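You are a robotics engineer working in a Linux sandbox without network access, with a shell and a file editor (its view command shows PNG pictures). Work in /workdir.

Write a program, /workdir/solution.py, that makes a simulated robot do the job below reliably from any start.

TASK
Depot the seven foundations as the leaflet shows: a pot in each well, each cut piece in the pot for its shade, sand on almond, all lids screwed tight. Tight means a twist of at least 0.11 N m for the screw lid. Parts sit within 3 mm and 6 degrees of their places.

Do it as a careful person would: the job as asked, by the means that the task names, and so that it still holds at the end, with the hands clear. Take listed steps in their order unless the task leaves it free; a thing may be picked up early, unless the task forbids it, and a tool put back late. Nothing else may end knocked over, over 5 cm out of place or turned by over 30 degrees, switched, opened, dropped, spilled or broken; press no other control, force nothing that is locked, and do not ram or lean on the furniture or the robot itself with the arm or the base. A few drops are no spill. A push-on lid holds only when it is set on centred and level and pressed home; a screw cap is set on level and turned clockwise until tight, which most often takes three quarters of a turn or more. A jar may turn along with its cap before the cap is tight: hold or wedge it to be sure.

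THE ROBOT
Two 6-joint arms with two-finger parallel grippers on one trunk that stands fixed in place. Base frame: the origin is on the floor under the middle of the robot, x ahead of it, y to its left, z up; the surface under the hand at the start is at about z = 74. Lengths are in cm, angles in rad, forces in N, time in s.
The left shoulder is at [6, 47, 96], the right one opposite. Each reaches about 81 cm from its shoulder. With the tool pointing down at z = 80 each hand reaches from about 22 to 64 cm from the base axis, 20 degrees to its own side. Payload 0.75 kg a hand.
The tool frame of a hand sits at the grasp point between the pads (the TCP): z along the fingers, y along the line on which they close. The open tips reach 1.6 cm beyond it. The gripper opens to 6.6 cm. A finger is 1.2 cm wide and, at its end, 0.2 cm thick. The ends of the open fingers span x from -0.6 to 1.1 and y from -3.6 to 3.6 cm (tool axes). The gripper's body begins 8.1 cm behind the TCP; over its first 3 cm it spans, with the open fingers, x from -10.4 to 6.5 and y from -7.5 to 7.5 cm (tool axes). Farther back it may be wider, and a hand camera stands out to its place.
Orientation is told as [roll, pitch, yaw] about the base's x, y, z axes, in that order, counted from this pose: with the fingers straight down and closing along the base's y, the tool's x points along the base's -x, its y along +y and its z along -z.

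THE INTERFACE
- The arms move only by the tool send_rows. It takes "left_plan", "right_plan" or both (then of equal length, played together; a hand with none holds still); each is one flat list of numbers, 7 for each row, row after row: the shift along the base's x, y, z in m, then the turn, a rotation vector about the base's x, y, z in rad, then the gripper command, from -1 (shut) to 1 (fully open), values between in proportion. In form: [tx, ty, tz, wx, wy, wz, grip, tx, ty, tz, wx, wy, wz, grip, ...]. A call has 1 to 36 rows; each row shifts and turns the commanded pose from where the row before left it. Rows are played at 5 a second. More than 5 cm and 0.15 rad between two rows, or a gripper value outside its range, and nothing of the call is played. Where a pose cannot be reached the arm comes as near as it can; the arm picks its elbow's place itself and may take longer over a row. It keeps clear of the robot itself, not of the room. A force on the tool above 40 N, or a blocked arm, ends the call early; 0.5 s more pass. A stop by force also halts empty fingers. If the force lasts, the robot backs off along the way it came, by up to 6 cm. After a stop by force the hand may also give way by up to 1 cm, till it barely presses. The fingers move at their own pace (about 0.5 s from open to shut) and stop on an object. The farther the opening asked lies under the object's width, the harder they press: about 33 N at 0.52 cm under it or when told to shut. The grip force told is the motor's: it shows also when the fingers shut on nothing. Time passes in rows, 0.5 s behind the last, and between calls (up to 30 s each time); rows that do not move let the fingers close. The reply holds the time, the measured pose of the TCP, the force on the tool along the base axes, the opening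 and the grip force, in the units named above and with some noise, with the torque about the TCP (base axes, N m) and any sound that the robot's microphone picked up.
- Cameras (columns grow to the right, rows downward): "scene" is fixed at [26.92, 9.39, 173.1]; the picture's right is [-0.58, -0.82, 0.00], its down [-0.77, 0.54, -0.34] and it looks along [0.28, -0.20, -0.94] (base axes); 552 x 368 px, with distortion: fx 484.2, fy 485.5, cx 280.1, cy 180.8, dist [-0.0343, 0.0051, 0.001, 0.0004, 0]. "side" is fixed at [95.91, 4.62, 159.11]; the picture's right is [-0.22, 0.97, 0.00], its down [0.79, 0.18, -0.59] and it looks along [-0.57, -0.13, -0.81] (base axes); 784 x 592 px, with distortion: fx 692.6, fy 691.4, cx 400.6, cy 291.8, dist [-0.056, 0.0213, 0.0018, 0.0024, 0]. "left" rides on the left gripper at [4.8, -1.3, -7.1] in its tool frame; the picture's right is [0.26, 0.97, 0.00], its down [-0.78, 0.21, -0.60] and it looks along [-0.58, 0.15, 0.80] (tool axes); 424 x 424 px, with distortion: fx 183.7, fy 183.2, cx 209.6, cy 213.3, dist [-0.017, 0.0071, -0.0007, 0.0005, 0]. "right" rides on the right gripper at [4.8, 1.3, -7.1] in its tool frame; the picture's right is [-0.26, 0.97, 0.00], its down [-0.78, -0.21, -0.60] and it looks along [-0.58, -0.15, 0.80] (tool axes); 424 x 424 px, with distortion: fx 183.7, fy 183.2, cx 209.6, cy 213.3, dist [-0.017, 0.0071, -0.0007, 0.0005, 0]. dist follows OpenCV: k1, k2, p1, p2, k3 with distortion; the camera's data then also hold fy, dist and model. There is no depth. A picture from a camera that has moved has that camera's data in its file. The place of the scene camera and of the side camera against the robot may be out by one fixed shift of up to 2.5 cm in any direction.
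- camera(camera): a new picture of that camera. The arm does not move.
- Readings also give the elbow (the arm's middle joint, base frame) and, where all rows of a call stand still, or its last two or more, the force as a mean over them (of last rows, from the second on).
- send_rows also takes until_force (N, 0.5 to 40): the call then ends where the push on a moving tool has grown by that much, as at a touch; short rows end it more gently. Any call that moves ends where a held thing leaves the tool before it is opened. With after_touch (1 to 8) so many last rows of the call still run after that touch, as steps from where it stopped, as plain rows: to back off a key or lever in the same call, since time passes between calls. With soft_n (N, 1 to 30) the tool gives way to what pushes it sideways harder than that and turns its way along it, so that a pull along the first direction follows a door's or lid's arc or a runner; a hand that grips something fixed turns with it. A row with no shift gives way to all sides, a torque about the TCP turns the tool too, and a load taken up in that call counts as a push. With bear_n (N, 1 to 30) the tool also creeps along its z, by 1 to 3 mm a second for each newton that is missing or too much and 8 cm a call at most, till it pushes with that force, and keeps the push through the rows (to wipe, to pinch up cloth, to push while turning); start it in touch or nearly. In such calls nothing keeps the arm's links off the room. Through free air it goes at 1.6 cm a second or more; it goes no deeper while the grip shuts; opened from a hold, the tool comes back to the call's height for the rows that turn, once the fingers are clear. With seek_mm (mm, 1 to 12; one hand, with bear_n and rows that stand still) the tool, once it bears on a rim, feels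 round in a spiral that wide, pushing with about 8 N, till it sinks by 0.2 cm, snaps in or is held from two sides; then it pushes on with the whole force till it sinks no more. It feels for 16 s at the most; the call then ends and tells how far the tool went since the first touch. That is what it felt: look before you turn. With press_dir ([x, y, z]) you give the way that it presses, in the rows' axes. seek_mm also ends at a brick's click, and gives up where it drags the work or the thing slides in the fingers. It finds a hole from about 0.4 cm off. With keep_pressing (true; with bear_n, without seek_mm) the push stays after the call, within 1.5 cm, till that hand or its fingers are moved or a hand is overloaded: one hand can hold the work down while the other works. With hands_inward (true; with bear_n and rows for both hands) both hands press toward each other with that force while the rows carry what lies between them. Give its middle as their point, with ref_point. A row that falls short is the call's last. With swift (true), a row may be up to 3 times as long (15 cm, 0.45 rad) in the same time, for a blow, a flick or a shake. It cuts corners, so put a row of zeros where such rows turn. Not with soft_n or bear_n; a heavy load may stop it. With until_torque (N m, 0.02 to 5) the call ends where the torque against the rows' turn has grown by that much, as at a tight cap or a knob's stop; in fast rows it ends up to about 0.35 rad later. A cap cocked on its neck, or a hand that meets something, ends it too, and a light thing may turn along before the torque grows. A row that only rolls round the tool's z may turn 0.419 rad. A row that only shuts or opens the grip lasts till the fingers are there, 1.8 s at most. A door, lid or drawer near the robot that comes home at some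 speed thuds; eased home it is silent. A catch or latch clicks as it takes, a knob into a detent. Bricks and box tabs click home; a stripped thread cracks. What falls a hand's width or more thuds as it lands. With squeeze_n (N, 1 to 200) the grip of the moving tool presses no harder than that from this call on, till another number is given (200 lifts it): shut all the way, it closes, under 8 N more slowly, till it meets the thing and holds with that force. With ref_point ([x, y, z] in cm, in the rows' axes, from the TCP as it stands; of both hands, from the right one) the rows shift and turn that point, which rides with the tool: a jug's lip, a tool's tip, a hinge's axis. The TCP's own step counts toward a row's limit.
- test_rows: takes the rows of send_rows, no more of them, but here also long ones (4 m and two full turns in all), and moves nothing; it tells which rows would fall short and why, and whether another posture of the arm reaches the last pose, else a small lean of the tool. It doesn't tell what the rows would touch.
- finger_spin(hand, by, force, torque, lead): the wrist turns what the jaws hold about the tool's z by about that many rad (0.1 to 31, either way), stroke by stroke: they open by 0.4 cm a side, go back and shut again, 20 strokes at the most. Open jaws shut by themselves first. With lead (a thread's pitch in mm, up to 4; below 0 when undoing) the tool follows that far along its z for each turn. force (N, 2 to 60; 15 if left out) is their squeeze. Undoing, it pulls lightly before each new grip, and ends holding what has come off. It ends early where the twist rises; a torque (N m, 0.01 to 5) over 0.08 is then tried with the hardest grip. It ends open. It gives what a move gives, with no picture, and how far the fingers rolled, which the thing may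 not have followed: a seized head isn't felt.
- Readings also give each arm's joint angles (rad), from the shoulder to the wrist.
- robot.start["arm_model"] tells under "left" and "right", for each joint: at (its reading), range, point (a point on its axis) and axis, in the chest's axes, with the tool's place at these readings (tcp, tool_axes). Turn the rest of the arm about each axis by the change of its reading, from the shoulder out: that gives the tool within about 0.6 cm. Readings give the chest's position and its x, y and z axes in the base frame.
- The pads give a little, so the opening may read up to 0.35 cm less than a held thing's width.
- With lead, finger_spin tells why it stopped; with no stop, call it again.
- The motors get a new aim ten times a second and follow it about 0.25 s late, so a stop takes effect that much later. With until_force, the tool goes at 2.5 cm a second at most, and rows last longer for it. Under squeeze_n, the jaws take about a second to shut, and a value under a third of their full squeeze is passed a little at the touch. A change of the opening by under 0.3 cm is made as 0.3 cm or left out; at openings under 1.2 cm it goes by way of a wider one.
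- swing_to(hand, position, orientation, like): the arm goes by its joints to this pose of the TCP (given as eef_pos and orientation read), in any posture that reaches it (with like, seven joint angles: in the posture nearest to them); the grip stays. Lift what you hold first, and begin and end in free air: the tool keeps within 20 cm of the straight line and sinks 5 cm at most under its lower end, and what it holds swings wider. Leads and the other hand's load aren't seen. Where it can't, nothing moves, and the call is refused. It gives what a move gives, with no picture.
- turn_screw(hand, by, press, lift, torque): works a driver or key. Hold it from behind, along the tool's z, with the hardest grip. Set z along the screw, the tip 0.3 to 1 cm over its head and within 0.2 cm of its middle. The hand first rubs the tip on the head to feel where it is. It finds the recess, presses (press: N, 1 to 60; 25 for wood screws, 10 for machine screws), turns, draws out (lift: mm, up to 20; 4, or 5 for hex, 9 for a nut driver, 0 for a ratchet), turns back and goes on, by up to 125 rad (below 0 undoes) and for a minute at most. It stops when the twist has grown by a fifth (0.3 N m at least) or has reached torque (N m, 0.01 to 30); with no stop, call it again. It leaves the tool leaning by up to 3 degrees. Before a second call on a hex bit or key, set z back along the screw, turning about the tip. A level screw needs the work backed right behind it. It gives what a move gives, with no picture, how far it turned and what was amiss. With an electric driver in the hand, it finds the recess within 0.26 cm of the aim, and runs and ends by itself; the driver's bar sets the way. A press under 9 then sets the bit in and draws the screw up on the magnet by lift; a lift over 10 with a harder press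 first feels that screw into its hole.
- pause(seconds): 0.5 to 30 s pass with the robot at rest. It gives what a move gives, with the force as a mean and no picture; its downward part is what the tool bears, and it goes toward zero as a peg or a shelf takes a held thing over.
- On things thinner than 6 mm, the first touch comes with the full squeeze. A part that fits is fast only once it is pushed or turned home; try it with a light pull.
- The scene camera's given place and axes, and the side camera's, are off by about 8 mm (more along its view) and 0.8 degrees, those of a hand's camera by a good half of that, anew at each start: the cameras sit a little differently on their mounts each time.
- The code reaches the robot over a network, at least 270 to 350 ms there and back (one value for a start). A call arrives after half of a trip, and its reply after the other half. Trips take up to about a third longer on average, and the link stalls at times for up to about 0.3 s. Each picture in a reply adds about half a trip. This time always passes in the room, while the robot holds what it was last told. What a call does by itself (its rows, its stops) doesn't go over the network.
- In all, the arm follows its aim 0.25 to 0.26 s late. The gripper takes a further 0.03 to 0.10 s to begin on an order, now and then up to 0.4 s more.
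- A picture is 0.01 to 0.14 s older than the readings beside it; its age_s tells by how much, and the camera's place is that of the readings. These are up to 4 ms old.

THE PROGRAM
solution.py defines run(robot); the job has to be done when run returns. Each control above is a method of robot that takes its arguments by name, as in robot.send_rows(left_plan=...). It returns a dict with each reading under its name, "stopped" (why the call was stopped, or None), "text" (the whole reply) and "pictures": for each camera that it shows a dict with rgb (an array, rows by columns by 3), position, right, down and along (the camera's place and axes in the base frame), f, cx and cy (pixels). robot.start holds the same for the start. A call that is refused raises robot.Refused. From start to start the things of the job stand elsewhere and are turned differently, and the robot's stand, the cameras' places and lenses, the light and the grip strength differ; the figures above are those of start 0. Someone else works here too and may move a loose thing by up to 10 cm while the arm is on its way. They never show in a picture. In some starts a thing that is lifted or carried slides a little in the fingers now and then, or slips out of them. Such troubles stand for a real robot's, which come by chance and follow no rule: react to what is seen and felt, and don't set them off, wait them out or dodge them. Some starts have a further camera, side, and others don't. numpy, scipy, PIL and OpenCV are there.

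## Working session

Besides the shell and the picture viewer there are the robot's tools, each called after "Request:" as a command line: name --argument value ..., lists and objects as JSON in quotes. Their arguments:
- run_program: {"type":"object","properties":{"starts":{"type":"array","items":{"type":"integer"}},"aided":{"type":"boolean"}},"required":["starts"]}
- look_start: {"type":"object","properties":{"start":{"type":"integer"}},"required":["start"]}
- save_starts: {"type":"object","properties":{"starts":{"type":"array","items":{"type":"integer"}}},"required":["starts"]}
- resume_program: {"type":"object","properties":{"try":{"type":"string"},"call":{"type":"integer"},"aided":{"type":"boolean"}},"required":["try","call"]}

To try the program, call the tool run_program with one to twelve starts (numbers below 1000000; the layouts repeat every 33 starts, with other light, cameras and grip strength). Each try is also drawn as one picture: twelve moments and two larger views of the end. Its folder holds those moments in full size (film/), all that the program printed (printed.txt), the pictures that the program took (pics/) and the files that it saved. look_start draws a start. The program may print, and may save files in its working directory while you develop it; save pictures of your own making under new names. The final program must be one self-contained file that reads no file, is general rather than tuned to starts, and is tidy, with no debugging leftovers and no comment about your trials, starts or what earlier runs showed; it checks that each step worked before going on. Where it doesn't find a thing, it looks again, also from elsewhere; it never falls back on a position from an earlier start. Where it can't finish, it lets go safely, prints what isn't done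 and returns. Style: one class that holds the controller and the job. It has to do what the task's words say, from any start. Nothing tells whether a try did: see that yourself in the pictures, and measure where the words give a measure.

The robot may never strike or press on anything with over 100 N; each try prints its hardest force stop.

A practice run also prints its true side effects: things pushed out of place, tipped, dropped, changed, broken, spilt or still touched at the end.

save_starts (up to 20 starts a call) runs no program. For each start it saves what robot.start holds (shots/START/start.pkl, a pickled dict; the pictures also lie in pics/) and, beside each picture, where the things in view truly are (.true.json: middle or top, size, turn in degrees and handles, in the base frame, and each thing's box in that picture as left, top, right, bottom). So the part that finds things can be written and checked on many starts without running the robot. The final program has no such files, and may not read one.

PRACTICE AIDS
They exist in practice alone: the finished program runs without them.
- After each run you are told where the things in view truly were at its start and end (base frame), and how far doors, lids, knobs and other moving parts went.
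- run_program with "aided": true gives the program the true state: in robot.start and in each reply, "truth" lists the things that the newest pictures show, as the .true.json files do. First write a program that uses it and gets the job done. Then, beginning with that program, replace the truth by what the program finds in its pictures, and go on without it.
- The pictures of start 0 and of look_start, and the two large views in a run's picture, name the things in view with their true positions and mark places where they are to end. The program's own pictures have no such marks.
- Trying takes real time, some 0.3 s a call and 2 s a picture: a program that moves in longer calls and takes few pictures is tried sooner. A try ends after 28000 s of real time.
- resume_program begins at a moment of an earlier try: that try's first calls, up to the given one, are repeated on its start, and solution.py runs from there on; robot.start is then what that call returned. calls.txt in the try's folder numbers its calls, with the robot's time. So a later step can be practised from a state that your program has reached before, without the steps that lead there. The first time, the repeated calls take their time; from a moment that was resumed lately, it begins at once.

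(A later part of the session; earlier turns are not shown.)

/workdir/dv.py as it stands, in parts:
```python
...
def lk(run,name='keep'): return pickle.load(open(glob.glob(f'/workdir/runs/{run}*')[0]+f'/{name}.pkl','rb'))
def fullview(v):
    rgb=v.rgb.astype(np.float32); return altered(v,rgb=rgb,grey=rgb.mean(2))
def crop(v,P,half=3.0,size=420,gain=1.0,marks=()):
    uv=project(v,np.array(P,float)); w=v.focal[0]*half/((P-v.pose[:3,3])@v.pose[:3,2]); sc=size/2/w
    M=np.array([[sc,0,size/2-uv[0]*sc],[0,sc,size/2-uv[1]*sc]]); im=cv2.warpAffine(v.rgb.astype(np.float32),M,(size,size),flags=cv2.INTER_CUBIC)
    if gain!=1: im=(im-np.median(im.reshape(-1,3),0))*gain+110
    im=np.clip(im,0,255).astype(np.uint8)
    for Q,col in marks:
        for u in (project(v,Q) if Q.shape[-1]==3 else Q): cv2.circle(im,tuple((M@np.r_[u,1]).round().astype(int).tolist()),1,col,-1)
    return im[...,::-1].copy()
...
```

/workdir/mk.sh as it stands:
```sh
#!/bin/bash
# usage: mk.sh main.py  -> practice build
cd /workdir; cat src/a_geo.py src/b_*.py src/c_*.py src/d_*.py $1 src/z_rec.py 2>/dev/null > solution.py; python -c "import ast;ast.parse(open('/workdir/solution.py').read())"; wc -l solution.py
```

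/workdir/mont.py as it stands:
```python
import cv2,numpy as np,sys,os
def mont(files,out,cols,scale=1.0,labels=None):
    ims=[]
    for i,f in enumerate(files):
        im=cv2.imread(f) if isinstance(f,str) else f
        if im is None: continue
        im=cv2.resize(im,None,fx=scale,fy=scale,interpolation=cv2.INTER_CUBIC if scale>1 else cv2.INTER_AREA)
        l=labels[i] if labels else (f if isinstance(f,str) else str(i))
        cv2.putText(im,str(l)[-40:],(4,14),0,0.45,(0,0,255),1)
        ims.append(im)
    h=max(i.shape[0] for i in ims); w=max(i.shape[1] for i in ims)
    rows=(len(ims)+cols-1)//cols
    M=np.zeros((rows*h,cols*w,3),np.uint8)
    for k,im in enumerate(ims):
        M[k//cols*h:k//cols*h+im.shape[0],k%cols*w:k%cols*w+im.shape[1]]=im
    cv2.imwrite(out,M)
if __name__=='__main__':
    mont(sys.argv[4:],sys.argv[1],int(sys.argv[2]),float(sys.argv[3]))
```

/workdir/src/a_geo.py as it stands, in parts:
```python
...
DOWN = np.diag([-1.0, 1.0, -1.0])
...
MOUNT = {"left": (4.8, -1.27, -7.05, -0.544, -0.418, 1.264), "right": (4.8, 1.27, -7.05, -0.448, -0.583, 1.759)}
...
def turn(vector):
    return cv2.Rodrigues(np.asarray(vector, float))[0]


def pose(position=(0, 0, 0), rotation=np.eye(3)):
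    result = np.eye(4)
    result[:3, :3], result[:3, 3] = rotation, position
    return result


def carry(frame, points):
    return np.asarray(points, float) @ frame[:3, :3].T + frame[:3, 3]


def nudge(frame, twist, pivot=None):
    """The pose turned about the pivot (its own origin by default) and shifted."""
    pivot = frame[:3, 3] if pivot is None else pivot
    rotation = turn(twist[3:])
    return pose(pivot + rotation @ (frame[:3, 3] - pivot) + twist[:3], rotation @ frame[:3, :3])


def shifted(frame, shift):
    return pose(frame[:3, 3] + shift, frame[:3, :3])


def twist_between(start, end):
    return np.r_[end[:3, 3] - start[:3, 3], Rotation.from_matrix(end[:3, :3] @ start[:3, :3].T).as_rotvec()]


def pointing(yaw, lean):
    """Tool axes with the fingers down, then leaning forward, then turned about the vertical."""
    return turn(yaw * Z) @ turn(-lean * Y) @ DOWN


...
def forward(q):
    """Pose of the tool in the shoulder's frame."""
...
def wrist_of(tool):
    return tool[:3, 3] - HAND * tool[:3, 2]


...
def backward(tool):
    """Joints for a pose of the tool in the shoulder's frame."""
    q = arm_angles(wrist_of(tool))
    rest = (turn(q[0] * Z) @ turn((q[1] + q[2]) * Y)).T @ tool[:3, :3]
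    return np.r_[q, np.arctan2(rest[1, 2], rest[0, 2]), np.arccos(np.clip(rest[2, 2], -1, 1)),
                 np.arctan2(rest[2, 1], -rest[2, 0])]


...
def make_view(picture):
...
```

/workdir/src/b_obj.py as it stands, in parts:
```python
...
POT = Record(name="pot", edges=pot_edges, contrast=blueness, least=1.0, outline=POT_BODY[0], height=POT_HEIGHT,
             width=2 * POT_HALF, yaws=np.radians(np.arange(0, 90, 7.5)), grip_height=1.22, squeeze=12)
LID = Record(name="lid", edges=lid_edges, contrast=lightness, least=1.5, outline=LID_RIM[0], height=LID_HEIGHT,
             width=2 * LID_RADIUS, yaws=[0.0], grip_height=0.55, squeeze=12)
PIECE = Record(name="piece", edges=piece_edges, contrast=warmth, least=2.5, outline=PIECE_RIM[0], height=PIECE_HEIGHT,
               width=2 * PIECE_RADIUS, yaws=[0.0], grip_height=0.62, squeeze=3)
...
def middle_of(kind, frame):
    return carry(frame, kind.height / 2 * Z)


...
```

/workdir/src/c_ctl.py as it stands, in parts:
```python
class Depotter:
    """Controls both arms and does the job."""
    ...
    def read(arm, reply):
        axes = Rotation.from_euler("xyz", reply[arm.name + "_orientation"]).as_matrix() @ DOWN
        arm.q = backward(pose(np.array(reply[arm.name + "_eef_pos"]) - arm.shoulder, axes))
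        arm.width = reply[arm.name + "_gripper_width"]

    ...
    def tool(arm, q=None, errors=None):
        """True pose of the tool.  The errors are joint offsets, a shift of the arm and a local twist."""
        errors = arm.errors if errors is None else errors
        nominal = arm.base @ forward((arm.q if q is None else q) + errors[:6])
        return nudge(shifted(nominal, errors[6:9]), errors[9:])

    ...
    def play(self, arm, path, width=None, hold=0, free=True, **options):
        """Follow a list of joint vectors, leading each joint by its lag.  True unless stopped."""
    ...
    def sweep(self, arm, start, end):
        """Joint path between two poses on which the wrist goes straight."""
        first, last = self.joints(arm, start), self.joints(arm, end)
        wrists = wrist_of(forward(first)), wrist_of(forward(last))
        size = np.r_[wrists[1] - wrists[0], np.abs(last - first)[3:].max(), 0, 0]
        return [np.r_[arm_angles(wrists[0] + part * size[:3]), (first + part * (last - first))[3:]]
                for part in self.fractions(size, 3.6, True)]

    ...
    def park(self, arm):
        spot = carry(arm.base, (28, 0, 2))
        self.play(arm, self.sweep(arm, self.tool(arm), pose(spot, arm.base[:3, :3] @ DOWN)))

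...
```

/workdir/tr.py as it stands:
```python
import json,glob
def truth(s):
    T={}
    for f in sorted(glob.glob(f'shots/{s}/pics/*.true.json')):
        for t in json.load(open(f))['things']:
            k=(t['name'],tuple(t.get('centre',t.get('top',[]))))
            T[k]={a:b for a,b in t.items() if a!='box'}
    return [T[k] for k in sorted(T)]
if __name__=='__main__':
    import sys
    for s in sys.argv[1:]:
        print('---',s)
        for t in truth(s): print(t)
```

```bash
cd /workdir; sed -n 10,22p runs/010_start0/printed.txt; cat > t21.py <<'E'
from dv import *
K=lk(sys.argv[1]); o=[]
KD={'pot':POT,'lid':LID,'piece':PIECE}
for e in K['v']:
    if len(e)>2:
        v=fullview(e[1]); k=KD[e[3]]; E=k.edges(carry(inv(e[2]),v.pose[:3,3]))
        o.append(crop(v,middle_of(k,e[2]),3.6,300,1.3,[(carry(e[2],E[::2,:3]),(255,0,0))]))
mont(o,'v/a.png',6)
E
python t21.py 010
cat > t22.py <<'E'
from dv import *
np.set_printoptions(precision=1)
L=lk(sys.argv[1],'log'); h=sys.argv[2]; sh=np.array([6,47 if h=='left' else -47,96.])
def rd(r): return pose(np.array(r[h+'_eef_pos'])-sh,Rotation.from_euler('xyz',r[h+'_orientation']).as_matrix()@DOWN)
aim=pose(rd(L[0][2])[:3,3]+[0,0,.75],DOWN); qp=backward(rd(L[0][2])); ap=backward(aim); jp=None
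for i,(n,kw,r) in enumerate(L):
    if n=='send_rows' and h+'_plan' in kw:
        rows=np.array(kw[h+'_plan']).reshape(-1,7)
        for w in rows: aim=nudge(aim,np.r_[w[:3]*100,w[3:6]])
        q=backward(rd(r)); a=backward(aim); j=np.array(r[h+'_joint angles'])[[0,1,3,4,5,6]]
        if np.abs(q-qp).max()<0.03: print(i,len(rows),'dcmd',(a-ap)*1e3,'dq',(q-qp)*1e3,'dj',(j-jp)*1e3,'e',(a-q)*1e3)
        else: print(i,'big',' '*100,(a-q)*1e3)
        qp,ap,jp=q,a,j
E
python t22.py 010 left | tail -32
```

```text
plan left [  4. 270.   0.]
  seen 110 0.7 [ 0.12  -0.026  0.009] [ 0.001 -0.005  0.002 -0.     0.     0.   ]
      settle [-0.7 -1.2 -3.9 -4.   5.4 -6.4] [1, 3, 4, 5]
      settle [ 0.2  0.8  0.4  4.2  2.  -0.8] [3, 4, 5]
  grip 3.56 9.3 
  in hand 88 0.66 [-0.048  0.    -0.03   0.017 -0.018  0.016] [0.014 0.014 0.019 0.008 0.005 0.008] w 3.56 reg 4 [-0.009  0.029 -0.01   0.    -0.001 -0.001]
  in hand 86 0.65 [ 0.023  0.008 -0.139  0.003 -0.01   0.009] [0.016 0.012 0.019 0.007 0.005 0.007] w 3.56 reg 86 [ 0.034  0.033  0.018  0.004 -0.001  0.002]
  in hand 88 0.65 [-0.067  0.007  0.064 -0.001 -0.015 -0.004] [0.011 0.013 0.016 0.007 0.004 0.007] w 3.56 reg 73 [-0.026  0.049 -0.006  0.001  0.001 -0.   ]
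      settle [ 0.9 -0.7 -0.1  2.4 -2.2  7.1] [3, 4, 5]
      settle [-0.5  0.9 -1.1  7.3  3.9  2.3] [1, 3, 4, 5]
      settle [ 0.3  0.1  1.1  2.4 -0.2 -7. ] [1, 3, 4, 5]
      settle [ 0.  -0.9 -1.2 -2.7 -2.3 -4.3] [1, 3, 4, 5]
  settled True
19 big                                                                                                      [  0.1  -9.1   1.6   7.8  -2.8 -10.2]
21 big                                                                                                      [-1.9  1.2 -1.9  2.8 -6.1 -4.9]
22 3 dcmd [-0.6  4.4 -3.2 -7.9 -6.  10.6] dq [ -0.4   8.5   0.5 -11.8 -10.2  11.9] dj [  0.   9.   0.  12.  -8. -14.] e [-2.1 -2.9 -5.6  6.8 -1.9 -6.2]
23 3 dcmd [ -0.4 -12.4   0.6   4.6   4.4  -4.3] dq [-0.9 -0.2 -0.1  7.   5.1 -5.3] dj [ 1.  0.  0. -7.  3.  7.] e [ -1.6 -15.   -4.9   4.3  -2.6  -5.1]
24 1 dcmd [0. 0. 0. 0. 0. 0.] dq [ 0.2 -0.6  1.2 -2.7 -0.9  3.9] dj [ 0. -2.  0.  2.  0. -4.] e [ -1.8 -14.4  -6.1   7.   -1.7  -9. ]
25 big                                                                                                      [ -1.5 -29.6 -13.1   1.9   8.   -3.3]
27 big                                                                                                      [-2.8 -8.   0.8  0.1 -2.9 -7.4]
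29 3 dcmd [  8.2  27.  -29.6  -2.7   2.7 -13.3] dq [ 4.7 16.8  1.2 -5.7 -9.5 -4.6] dj [-3. 21. -4.  4. -7.  7.] e [  0.7   2.2 -30.1   3.1   9.3 -16.1]
31 3 dcmd [ -1.8 -17.7  15.   -0.6 -10.5  -2.9] dq [-0.6  1.8 -6.8  1.1 -2.5 -5.6] dj [ 0.  0. -5.  0. -2.  3.] e [ -0.6 -17.3  -8.3   1.4   1.3 -13.3]
32 3 dcmd [-0.6 16.9 -2.2  1.3 10.  -1.3] dq [-0.4  4.9 -2.4  0.8  4.3 -9.7] dj [ 0.  4.  0.  0.  0. 11.] e [-0.7 -5.4 -8.1  1.9  7.  -4.9]
33 3 dcmd [ -0.4 -26.4   1.6   1.2   0.8   4.6] dq [ 0.8  0.5 -8.9  1.8 13.2  3.7] dj [ 0.  0. -9. -4. 14. -4.] e [ -1.9 -32.3   2.4   1.3  -5.4  -4. ]
34 3 dcmd [ 0.8 30.1 -5.6 -2.8  0.   3.2] dq [-0.2  1.8  2.2 -3.5 -7.7  0.5] dj [ 0.  3.  0.  4. -5.  0.] e [-1.  -3.9 -5.5  2.   2.3 -1.3]
36 6 dcmd [ -3.6  16.5   8.    3.3 -22.6  -1.9] dq [  0.5  10.9  14.8   3.2 -28.5   0.7] dj [ -2.  11.  16.  -2. -30.  -2.] e [ -5.    1.6 -12.3   2.1   8.2  -3.8]
38 1 dcmd [0. 0. 0. 0. 0. 0.] dq [ 0.2 -0.3 -0.1  0.7  1.1  0.1] dj [ 0.  0.  0. -2.  2.  0.] e [ -5.3   1.9 -12.2   1.4   7.1  -3.9]
39 big                                                                                                      [ -1.1 -40.9 -16.2   0.9   9.   -0.9]
41 big                                                                                                      [  3.1 -35.8   0.5   0.3  -4.2   0.7]
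43 big                                                                                                      [  2.6  -3.7 -11.3   5.8  -5.   -7.6]
44 3 dcmd [-2.5  1.9  5.4  2.  -3.9 -1.6] dq [-0.2  2.5 -0.7  4.6 -8.4 -0.3] dj [ 0.  1.  0. -4. -9. -1.] e [ 0.3 -4.3 -5.2  3.2 -0.5 -8.9]
45 3 dcmd [ -0.2 -14.9  -0.4  -0.6   7.2  -1.1] dq [ 0.3 -0.2  0.7  0.  -0.6  0.2] dj [0. 0. 0. 0. 0. 1.] e [ -0.2 -19.   -6.4   2.5   7.3 -10.2]
46 1 dcmd [0. 0. 0. 0. 0. 0.] dq [-0.5 -0.  -0.4  2.5  1.3 -4.2] dj [ 0.  0.  2. -1.  0.  2.] e [  0.2 -19.   -6.    0.1   6.   -5.9]
47 big                                                                                                      [ -0.3 -36.1 -13.3   9.6   9.3 -11.9]
49 big                                                                                                      [ -2.6 -10.5  12.1  -2.2 -14.6   1.4]
51 big                                                                                                      [  1.8 -21.1  16.2  -4.2 -17.7  -1.4]
53 3 dcmd [ -2.2 -30.2   2.2  -1.7   4.1   4.5] dq [ 0.1  0.8 -3.3 -7.2  7.5  0.2] dj [-2.  0. -2.  7.  7.  0.] e [ -0.5 -52.1  21.7   1.3 -21.    3. ]
54 3 dcmd [ 0.1 -0.6  0.4  2.1 -4.2 -2.1] dq [ 0.2 -4.4  6.8 -0.8 -4.8  2.1] dj [ 0. -1.  0.  0.  0.  0.] e [ -0.6 -48.3  15.3   4.2 -20.4  -1.3]
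55 3 dcmd [ 0.2 14.1  1.8  1.3 -4.8  0.5] dq [ 0.3  4.5 -4.7 -0.1 -7.1  4.3] dj [  0.   0.   3.   0. -12.  -5.] e [ -0.8 -38.7  21.8   5.6 -18.1  -5. ]
56 3 dcmd [  0.3 -19.5  -1.3   1.4   9.6  -4.1] dq [-0.3 -5.2  3.9  2.4  4.6 -6.4] dj [ 0. -2. -1. -2.  9.  5.] e [ -0.2 -52.9  16.5   4.5 -13.1  -2.7]
57 3 dcmd [-0.3 12.8  1.2  1.1 -4.2  3.7] dq [ 0.4 -0.9  1.   4.9  2.6  4. ] dj [ 0. -2.  0. -7.  1. -2.] e [ -0.9 -39.2  16.8   0.8 -19.9  -3. ]
58 3 dcmd [ 0.4 -0.8  0.8 -2.9 -3.  -3. ] dq [  0.4   1.3   5.9  -6.2 -10.5   0.1] dj [  0.   0.  10.   7. -12.   0.] e [ -0.9 -41.4  11.7   4.1 -12.5  -6.1]
60 6 dcmd [ -3.9  28.   11.5   2.3 -27.    8.2] dq [ -1.3   3.3   6.3   4.3 -16.8   0.7] dj [  2.   4.   5.  -3. -17.  -2.] e [ -3.5 -16.6  17.    2.1 -22.6   1.4]
62 1 dcmd [0. 0. 0. 0. 0. 0.] dq [ 0.7  1.2  4.1  1.7 -3.   1.2] dj [ 0.  3.  0. -4.  0.  0.] e [ -4.1 -17.8  12.9   0.3 -19.7   0.1]
63 big                                                                                                      [  0.2 -59.5  22.6   3.4 -22.8  -6.3]
```

View /workdir/v/a.png

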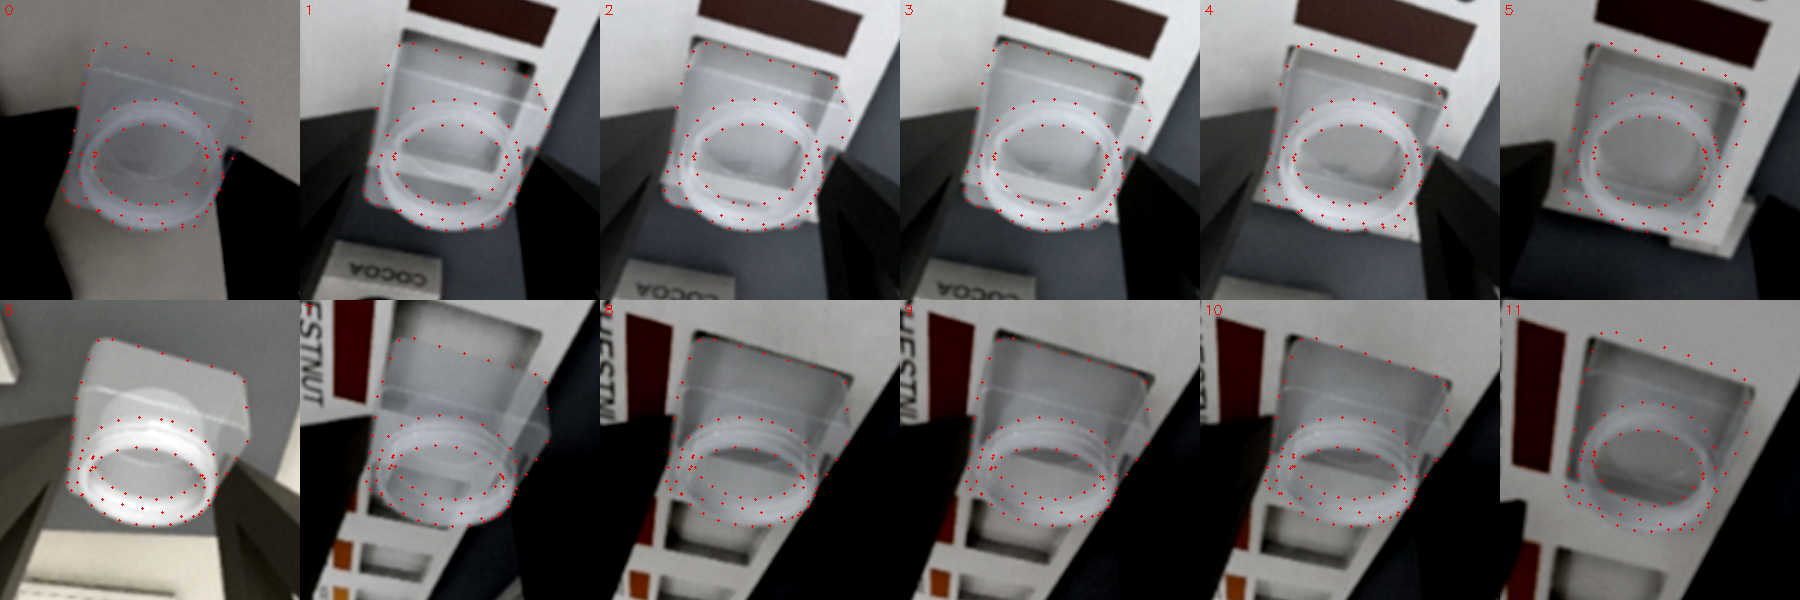

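```bash
cd /workdir; cat > t23.py <<'E'
from dv import *
np.set_printoptions(precision=2)
L=lk('009','log'); st=L[0][2]
for h in('left','right'):
    sh=np.array([6,47 if h=='left' else -47,96.])
    def rd(r): return pose(np.array(r[h+'_eef_pos'])-sh,Rotation.from_euler('xyz',r[h+'_orientation']).as_matrix()@DOWN)
    D=[];prev=None;Q=[];J=[];C=[]
    for n,kw,r in L:
        if n=='send_rows':
            if prev is not None and (h+'_plan' not in kw or not np.any(np.array(kw[h+'_plan']).reshape(-1,7)[:,:6])):
                D.append(np.r_[twist_between(rd(prev),rd(r))*([10]*3+[1000]*3),(np.array(r[h+'_joint angles'])-prev[h+'_joint angles'])*1e3,r[h+'_gripper_width']-prev[h+'_gripper_width']])
            prev=r; Q.append(backward(rd(r))); J.append(r[h+'_joint angles'])
        if n=='camera' and kw['camera']==h:
            v=make_view(r['pictures'][h]); m=MOUNT[h]; T=shifted(v.pose@inv(pose(m[:3],turn(m[3:]))),-sh); C.append(twist_between(np.eye(4),inv(forward(backward(rd(prev))))@T)*([10]*3+[1000]*3))
    D=np.array(D); print(h,len(D),'sd',D.std(0)/2**.5,'mad',np.median(np.abs(D),0)*1.48/2**.5)
    Q=np.array(Q);J=np.array(J)[:,[0,1,3,4,5,6]]
    for j in range(6):
        k=np.polyfit(J[:,j],Q[:,j],1); print('  ',j,k.round(4).tolist(),(np.std(Q[:,j]-np.polyval(k,J[:,j]))*1e3).round(2))
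    print('  cam vs eef',np.mean(C,0),np.std(C,0))
print(L[5][2]['text'])
E
python t23.py
```

```text
left 92 sd [0.11 0.07 0.23 0.41 0.44 0.26 0.3  0.43 0.   0.81 0.22 0.95 0.22 0.  ] mad [0. 0. 0. 0. 0. 0. 0. 0. 0. 0. 0. 0. 0. 0.]
   0 [-1.0001, 0.0] 0.66
   1 [0.9998, -0.0] 0.86
   2 [0.9994, 0.0011] 1.19
   3 [-1.0032, 0.0003] 0.77
   4 [0.9992, -0.0] 1.12
   5 [-1.001, -0.0009] 0.88
  cam vs eef [ 0.54 -0.81  0.38  0.58  1.01 -0.33] [0.45 0.22 0.18 0.64 0.67 0.61]
right 106 sd [0.08 0.04 0.09 0.35 0.41 0.22 0.21 0.38 0.   0.48 0.14 0.22 0.21 0.  ] mad [0. 0. 0. 0. 0. 0. 0. 0. 0. 0. 0. 0. 0. 0.]
   0 [1.0013, -0.0004] 0.79
   1 [0.9999, 0.0002] 0.76
   2 [1.0006, -0.0002] 1.2
   3 [1.0037, -0.0004] 1.22
   4 [0.9972, 0.0013] 1.29
   5 [1.0017, 0.0007] 1.29
  cam vs eef [ 0.42 -0.32 -0.14 -1.45  0.82 -0.56] [0.14 0.29 0.15 0.65 0.83 0.73]
time_s: 10.3
left_eef_pos: [30.28, -2.42, 89.96]
left_orientation: [-0.011, -0.171, -0.797]
left_ft_force: [5.4, -10.1, -0.8]
left_mean force: [5.33, -11.03, -0.56]
left_moment: [0.12, 0.09, 0.05]
left_gripper_width: 6.6
left_grip_force: 0.1
left_joint angles: [1.131, 0.637, 0.0, 1.168, -0.049, 1.173, 0.346]
left_elbow: [15.6, 26.5, 116.6]
right_eef_pos: [33.84, -47.1, 98.54]
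right_orientation: [0.009, -0.007, 0.003]
right_ft_force: [4.1, 0.2, 0.2]
right_mean force: [4.09, 0.09, 0.48]
right_moment: [-0.04, 0.03, 0.01]
right_gripper_width: 6.6
right_grip_force: 0.1
right_joint angles: [-0.01, -0.234, 0.0, 2.077, 0.009, 1.293, -0.017]
right_elbow: [4.81, -47.01, 126.61]
left joints allow a turn about the tool's z of: [3.316, -2.618]
chest position: [-0.01, -0.01, 95.99]
chest axes: [[1.0, 0.0, 0.0], [0.0, 1.0, 0.0], [0.0, 0.0, 1.0]]
```

```bash
cd /workdir; cat > e6.py <<'E'


def main(robot, keep):
    d = Depotter(robot); rng = np.random.default_rng(1); keep['D'] = []
    d.park(d.right); arm = d.left
    for reach_pose in (pose((46, 8, 90), pointing(0, 0.15)), pose((38, 18, 90), pointing(-0.5, 0.0))):
        d.play(arm, d.sweep(arm, d.tool(arm), reach_pose), hold=3); q0 = backward(arm.aim); prev = np.zeros(6)
        amp = np.array([8, 28, 16, 10, 10, 10]) * 1e-3
        for k in range(70):
            u = amp * rng.choice([-1, 1], 6) * rng.uniform(0.8, 1.2, 6) if k < 50 else prev * (rng.random(6) < 0.8)
            if k >= 50 and k % 4 == 0: u = amp * rng.choice([-1, 1], 6)
            aim = forward(q0 + u); step = twist_between(arm.aim, aim); arm.aim = aim
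            rows = [*step[:3] / 200, *step[3:] / 2, 1.] * 2 + [0, 0, 0, 0, 0, 0, 1.] * 3
            r = robot.send_rows(left_plan=[float(x) for x in rows]); d.read(arm, r)
            j = np.array(r['left_joint angles'])[[0, 1, 3, 4, 5, 6]] * (-1, 1, 1, -1, 1, -1)
            keep['D'].append((q0, u, arm.q, j)); prev = u
        for k in range(8):
            r = robot.send_rows(left_plan=[0, 0, 0, 0, 0, 0, 1.] * 2) if k < 5 else robot.pause(seconds=1.0)
            print(r['left_joint angles'], r['left_eef_pos'], r['left_orientation'])
E
./mk.sh e6.py
cat > t24.py <<'E'
from dv import *
np.set_printoptions(precision=1)
D=lk('011')['D']
for part in (D[:70],D[70:]):
    q0=part[0][0]; U=np.array([p[1] for p in part])*1e3; Jn=(np.array([p[3] for p in part])-q0)*1e3; Q=(np.array([p[2] for p in part])-q0)*1e3
    print(q0,norm(wrist_of(forward(q0))),'q-j',(Q-Jn).mean(0),(Q-Jn).std(0))
    S=np.sign(U[:50]); A=np.c_[S,np.ones(50)]; E=U[:50]-Jn[:50]
    for j in range(6):
        ok=np.r_[False,S[1:,j]!=S[:-1,j]]; k=np.linalg.lstsq(A[ok],E[ok,j],rcond=None)[0]; print(j,k,'res',(E[ok,j]-A[ok]@k).std().round(2),ok.sum())
    for k in range(50,62): print(U[k]-U[k-1],Jn[k]-Jn[k-1])
E
```

```text
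849 solution.py
```

Request:
run_program --starts '[0]' --aided true

```text
start 0: the program ran to its end; ended at 288 s after 159 calls; force stops 0; side effects: none; picture: runs/011_start0/film.png
truly, at the start (base frame, cm): square pot middle [50.1, 22.6, 75.2], turned 67.0 degrees; square pot middle [35.1, -8.8, 76.0], turned -148.0 degrees; square pot middle [62.9, 23.1, 75.2], turned -46.0 degrees; square pot middle [42.5, 12.4, 76.0], turned 16.0 degrees; square pot middle [51.0, 13.2, 76.0], turned 163.0 degrees; square pot middle [31.7, -2.0, 75.7], turned -167.0 degrees; cut cocoa piece middle [57.6, 4.5, 81.6], turned -90.0 degrees; cut chestnut piece middle [57.6, -0.5, 81.5], turned -90.0 degrees; cut amber piece middle [57.6, -5.5, 81.5], turned -90.0 degrees; cut toffee piece middle [57.6, -10.5, 81.5], turned -90.0 degrees; cut honey piece middle [57.6, -15.5, 81.5], turned -90.0 degrees; cut almond piece middle [57.6, -20.5, 81.5], turned -90.0 degrees; cut sand piece middle [57.6, -25.5, 81.5], turned -90.0 degrees; screw lid middle [36.5, -35.5, 75.3], turned -96.0 degrees; screw lid middle [50.0, -34.8, 75.3], turned -90.0 degrees; screw lid middle [43.2, -34.8, 75.3], turned -90.0 degrees
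truly, at the end (base frame, cm): square pot middle [50.1, 22.6, 75.2], turned 67.0 degrees; square pot middle [35.1, -8.8, 76.0], turned -148.0 degrees; square pot middle [62.9, 23.1, 75.2], turned -46.0 degrees; square pot middle [42.5, 12.4, 76.0], turned 16.0 degrees; square pot middle [51.0, 13.2, 76.0], turned 163.0 degrees; square pot middle [31.7, -2.0, 75.7], turned -167.0 degrees; cut cocoa piece middle [57.6, 4.5, 81.6], turned -90.0 degrees; cut chestnut piece middle [57.6, -0.5, 81.5], turned -90.0 degrees; cut amber piece middle [57.6, -5.5, 81.5], turned -90.0 degrees; cut toffee piece middle [57.6, -10.5, 81.5], turned -90.0 degrees; cut honey piece middle [57.6, -15.5, 81.5], turned -90.0 degrees; cut almond piece middle [57.6, -20.5, 81.5], turned -90.0 degrees; cut sand piece middle [57.6, -25.5, 81.5], turned -90.0 degrees; screw lid middle [36.5, -35.5, 75.3], turned -96.0 degrees; screw lid middle [50.0, -34.8, 75.3], turned -90.0 degrees; screw lid middle [43.2, -34.8, 75.3], turned -90.0 degrees
[0.801, 0.752, 0.0, 0.995, -0.113, 1.304, 0.826] [46.65, 8.11, 88.78] [0.011, -0.143, -0.002]
[0.803, 0.752, 0.0, 0.995, -0.113, 1.304, 0.826] [46.65, 8.11, 88.77] [0.011, -0.143, -0.002]
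[0.803, 0.752, 0.0, 0.995, -0.113, 1.304, 0.826] [46.65, 8.11, 88.76] [0.011, -0.143, -0.002]
[0.803, 0.754, 0.0, 0.995, -0.113, 1.304, 0.826] [46.65, 8.11, 88.75] [0.011, -0.143, -0.002]
[0.803, 0.754, 0.0, 0.995, -0.113, 1.304, 0.826] [46.65, 8.11, 88.75] [0.011, -0.143, -0.002]
[0.803, 0.754, 0.0, 0.995, -0.113, 1.304, 0.826] [46.65, 8.12, 88.73] [0.011, -0.143, -0.002]
[0.803, 0.754, 0.0, 0.993, -0.113, 1.304, 0.826] [46.65, 8.11, 88.72] [0.012, -0.143, -0.002]
[0.803, 0.754, 0.0, 0.993, -0.113, 1.304, 0.826] [46.64, 8.11, 88.7] [0.012, -0.142, -0.002]
[0.728, 0.321, 0.0, 1.635, -0.01, 1.14, 0.229] [38.84, 18.02, 91.36] [0.0, -0.047, -0.503]
[0.728, 0.321, 0.0, 1.635, -0.01, 1.14, 0.229] [38.86, 17.98, 91.39] [-0.002, -0.047, -0.503]
[0.728, 0.319, 0.0, 1.635, -0.01, 1.14, 0.229] [38.88, 17.97, 91.42] [-0.002, -0.049, -0.503]
[0.728, 0.319, 0.0, 1.634, -0.01, 1.14, 0.229] [38.89, 17.98, 91.45] [-0.002, -0.049, -0.503]
[0.728, 0.319, 0.0, 1.634, -0.01, 1.14, 0.229] [38.9, 17.97, 91.48] [-0.002, -0.051, -0.503]
[0.728, 0.318, 0.0, 1.634, -0.01, 1.14, 0.229] [38.93, 17.97, 91.52] [-0.002, -0.053, -0.501]
[0.726, 0.318, 0.0, 1.634, -0.01, 1.14, 0.229] [38.94, 17.96, 91.56] [-0.004, -0.053, -0.501]
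[0.726, 0.318, 0.0, 1.634, -0.01, 1.14, 0.229] [38.93, 17.95, 91.58] [-0.003, -0.054, -0.501]
```

```bash
cd /workdir; python t24.py
```

```text
[-0.8  0.7  1.   0.1  1.3 -0.8] 55.681508957632886 q-j [ 0.2 -0.2  0.5  0.6 -0.7 -0.7] [0.7 1.1 1.7 0.7 1.6 1. ]
0 [ 2.3  0.5  0.5 -0.4 -0.7  0.   1.5] res 1.19 27
1 [ -0.3  15.4  -0.9   0.3   1.3  -0.5 -22.6] res 2.95 22
2 [-2.6  0.8  6.2 -2.5 -1.4 -0.7 -9. ] res 3.21 20
3 [ 0.6 -0.8 -1.   2.6  0.8  0.1 -0.1] res 1.66 32
4 [ 1.6 -1.5 -0.   0.9  4.3 -0.5 -2.9] res 4.24 25
5 [-0.3  0.7 -0.4 -0.3 -0.2  3.4  2.4] res 2.59 22
[  0.  -28.6   0.    0.    0.    0. ] [ 0.  0. -1.  0.  8. -2.]
[0. 0. 0. 0. 0. 0.] [0. 0. 0. 0. 0. 0.]
[-0.7 28.   0.5 -1.7 -1.4 18.9] [ 0.  5.  0. -2.  0. 16.]
[  0.   0. -16. -10. -10. -10.] [  2.   0.  -7.  -9. -12.  -4.]
[0. 0. 0. 0. 0. 0.] [ 0.  2. -2.  0.  0.  0.]
[0. 0. 0. 0. 0. 0.] [ 0.  0. -2.  0.  0.  0.]
[-16.   0.  16.  10.  10. -10.] [-12.   0.   6.   7.   7. -14.]
[0. 0. 0. 0. 0. 0.] [0. 0. 1. 0. 0. 0.]
[0. 0. 0. 0. 0. 0.] [0. 0. 0. 0. 0. 0.]
[0. 0. 0. 0. 0. 0.] [0. 0. 2. 0. 0. 0.]
[  0. -56. -32. -20. -20.  20.] [ -2. -36. -10. -16. -23.  18.]
[0. 0. 0. 0. 0. 0.] [ 0.  0. -2.  0.  0.  0.]
[-0.7  0.3  1.6 -0.   1.1 -0.2] 45.45659642506587 q-j [ 0.2 -0.4  0.4  0.4 -0.8 -0.6] [0.7 0.7 1.  0.9 1.1 1.1]
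0 [ 3.   0.5 -0.3 -0.2 -0.4 -0.3  0.8] res 1.52 21
1 [ -1.1  13.2  -0.3   0.5   0.1   0.7 -15.4] res 1.81 25
2 [ 1.  -0.3  6.9  0.   0.8 -0.  -5.9] res 2.85 31
3 [ 1.  -0.2 -0.4  3.   0.3 -0.1 -1.4] res 1.7 30
4 [-1.3  1.   0.2  0.1  2.1  0.4 -3.4] res 2.46 28
5 [-1.1 -0.1  0.3 -0.5 -1.4  3.7  2.3] res 2.45 21
[ 0.   0.  13.3  0.   0.   0. ] [ 0. -1.  3.  4.  2. -7.]
[  0.   32.4   0.  -11.4   0.    8.8] [  0.   5.   5. -11.  -4.   8.]
[-15.2 -28.   16.   10.    0.7  10. ] [-5. -2. 13.  0.  0. 18.]
[0. 0. 0. 0. 0. 0.] [0. 0. 0. 0. 0. 0.]
[8. 0. 0. 0. 0. 0.] [ 0. -2.  1.  2.  0.  0.]
[0. 0. 0. 0. 0. 0.] [0. 0. 2. 0. 0. 0.]
[ -8.  56. -32.   0. -20.   0.] [  0.  32. -19.   2. -17.  -4.]
[ 0.  0. 16.  0.  0.  0.] [-2.  2.  3.  0. -2.  2.]
[8. 0. 0. 0. 0. 0.] [ 2.  0.  0.  0. -2.  2.]
[  0.   0.   0. -10.   0.   0.] [ 0.  1.  2. -6.  0.  0.]
[  8.   0. -16.  10.  20.   0.] [ 5.  0. -9.  7. 20. -5.]
[  0. -28.  16. -10.   0.   0.] [ 0. -8.  9. -5.  0.  1.]
```

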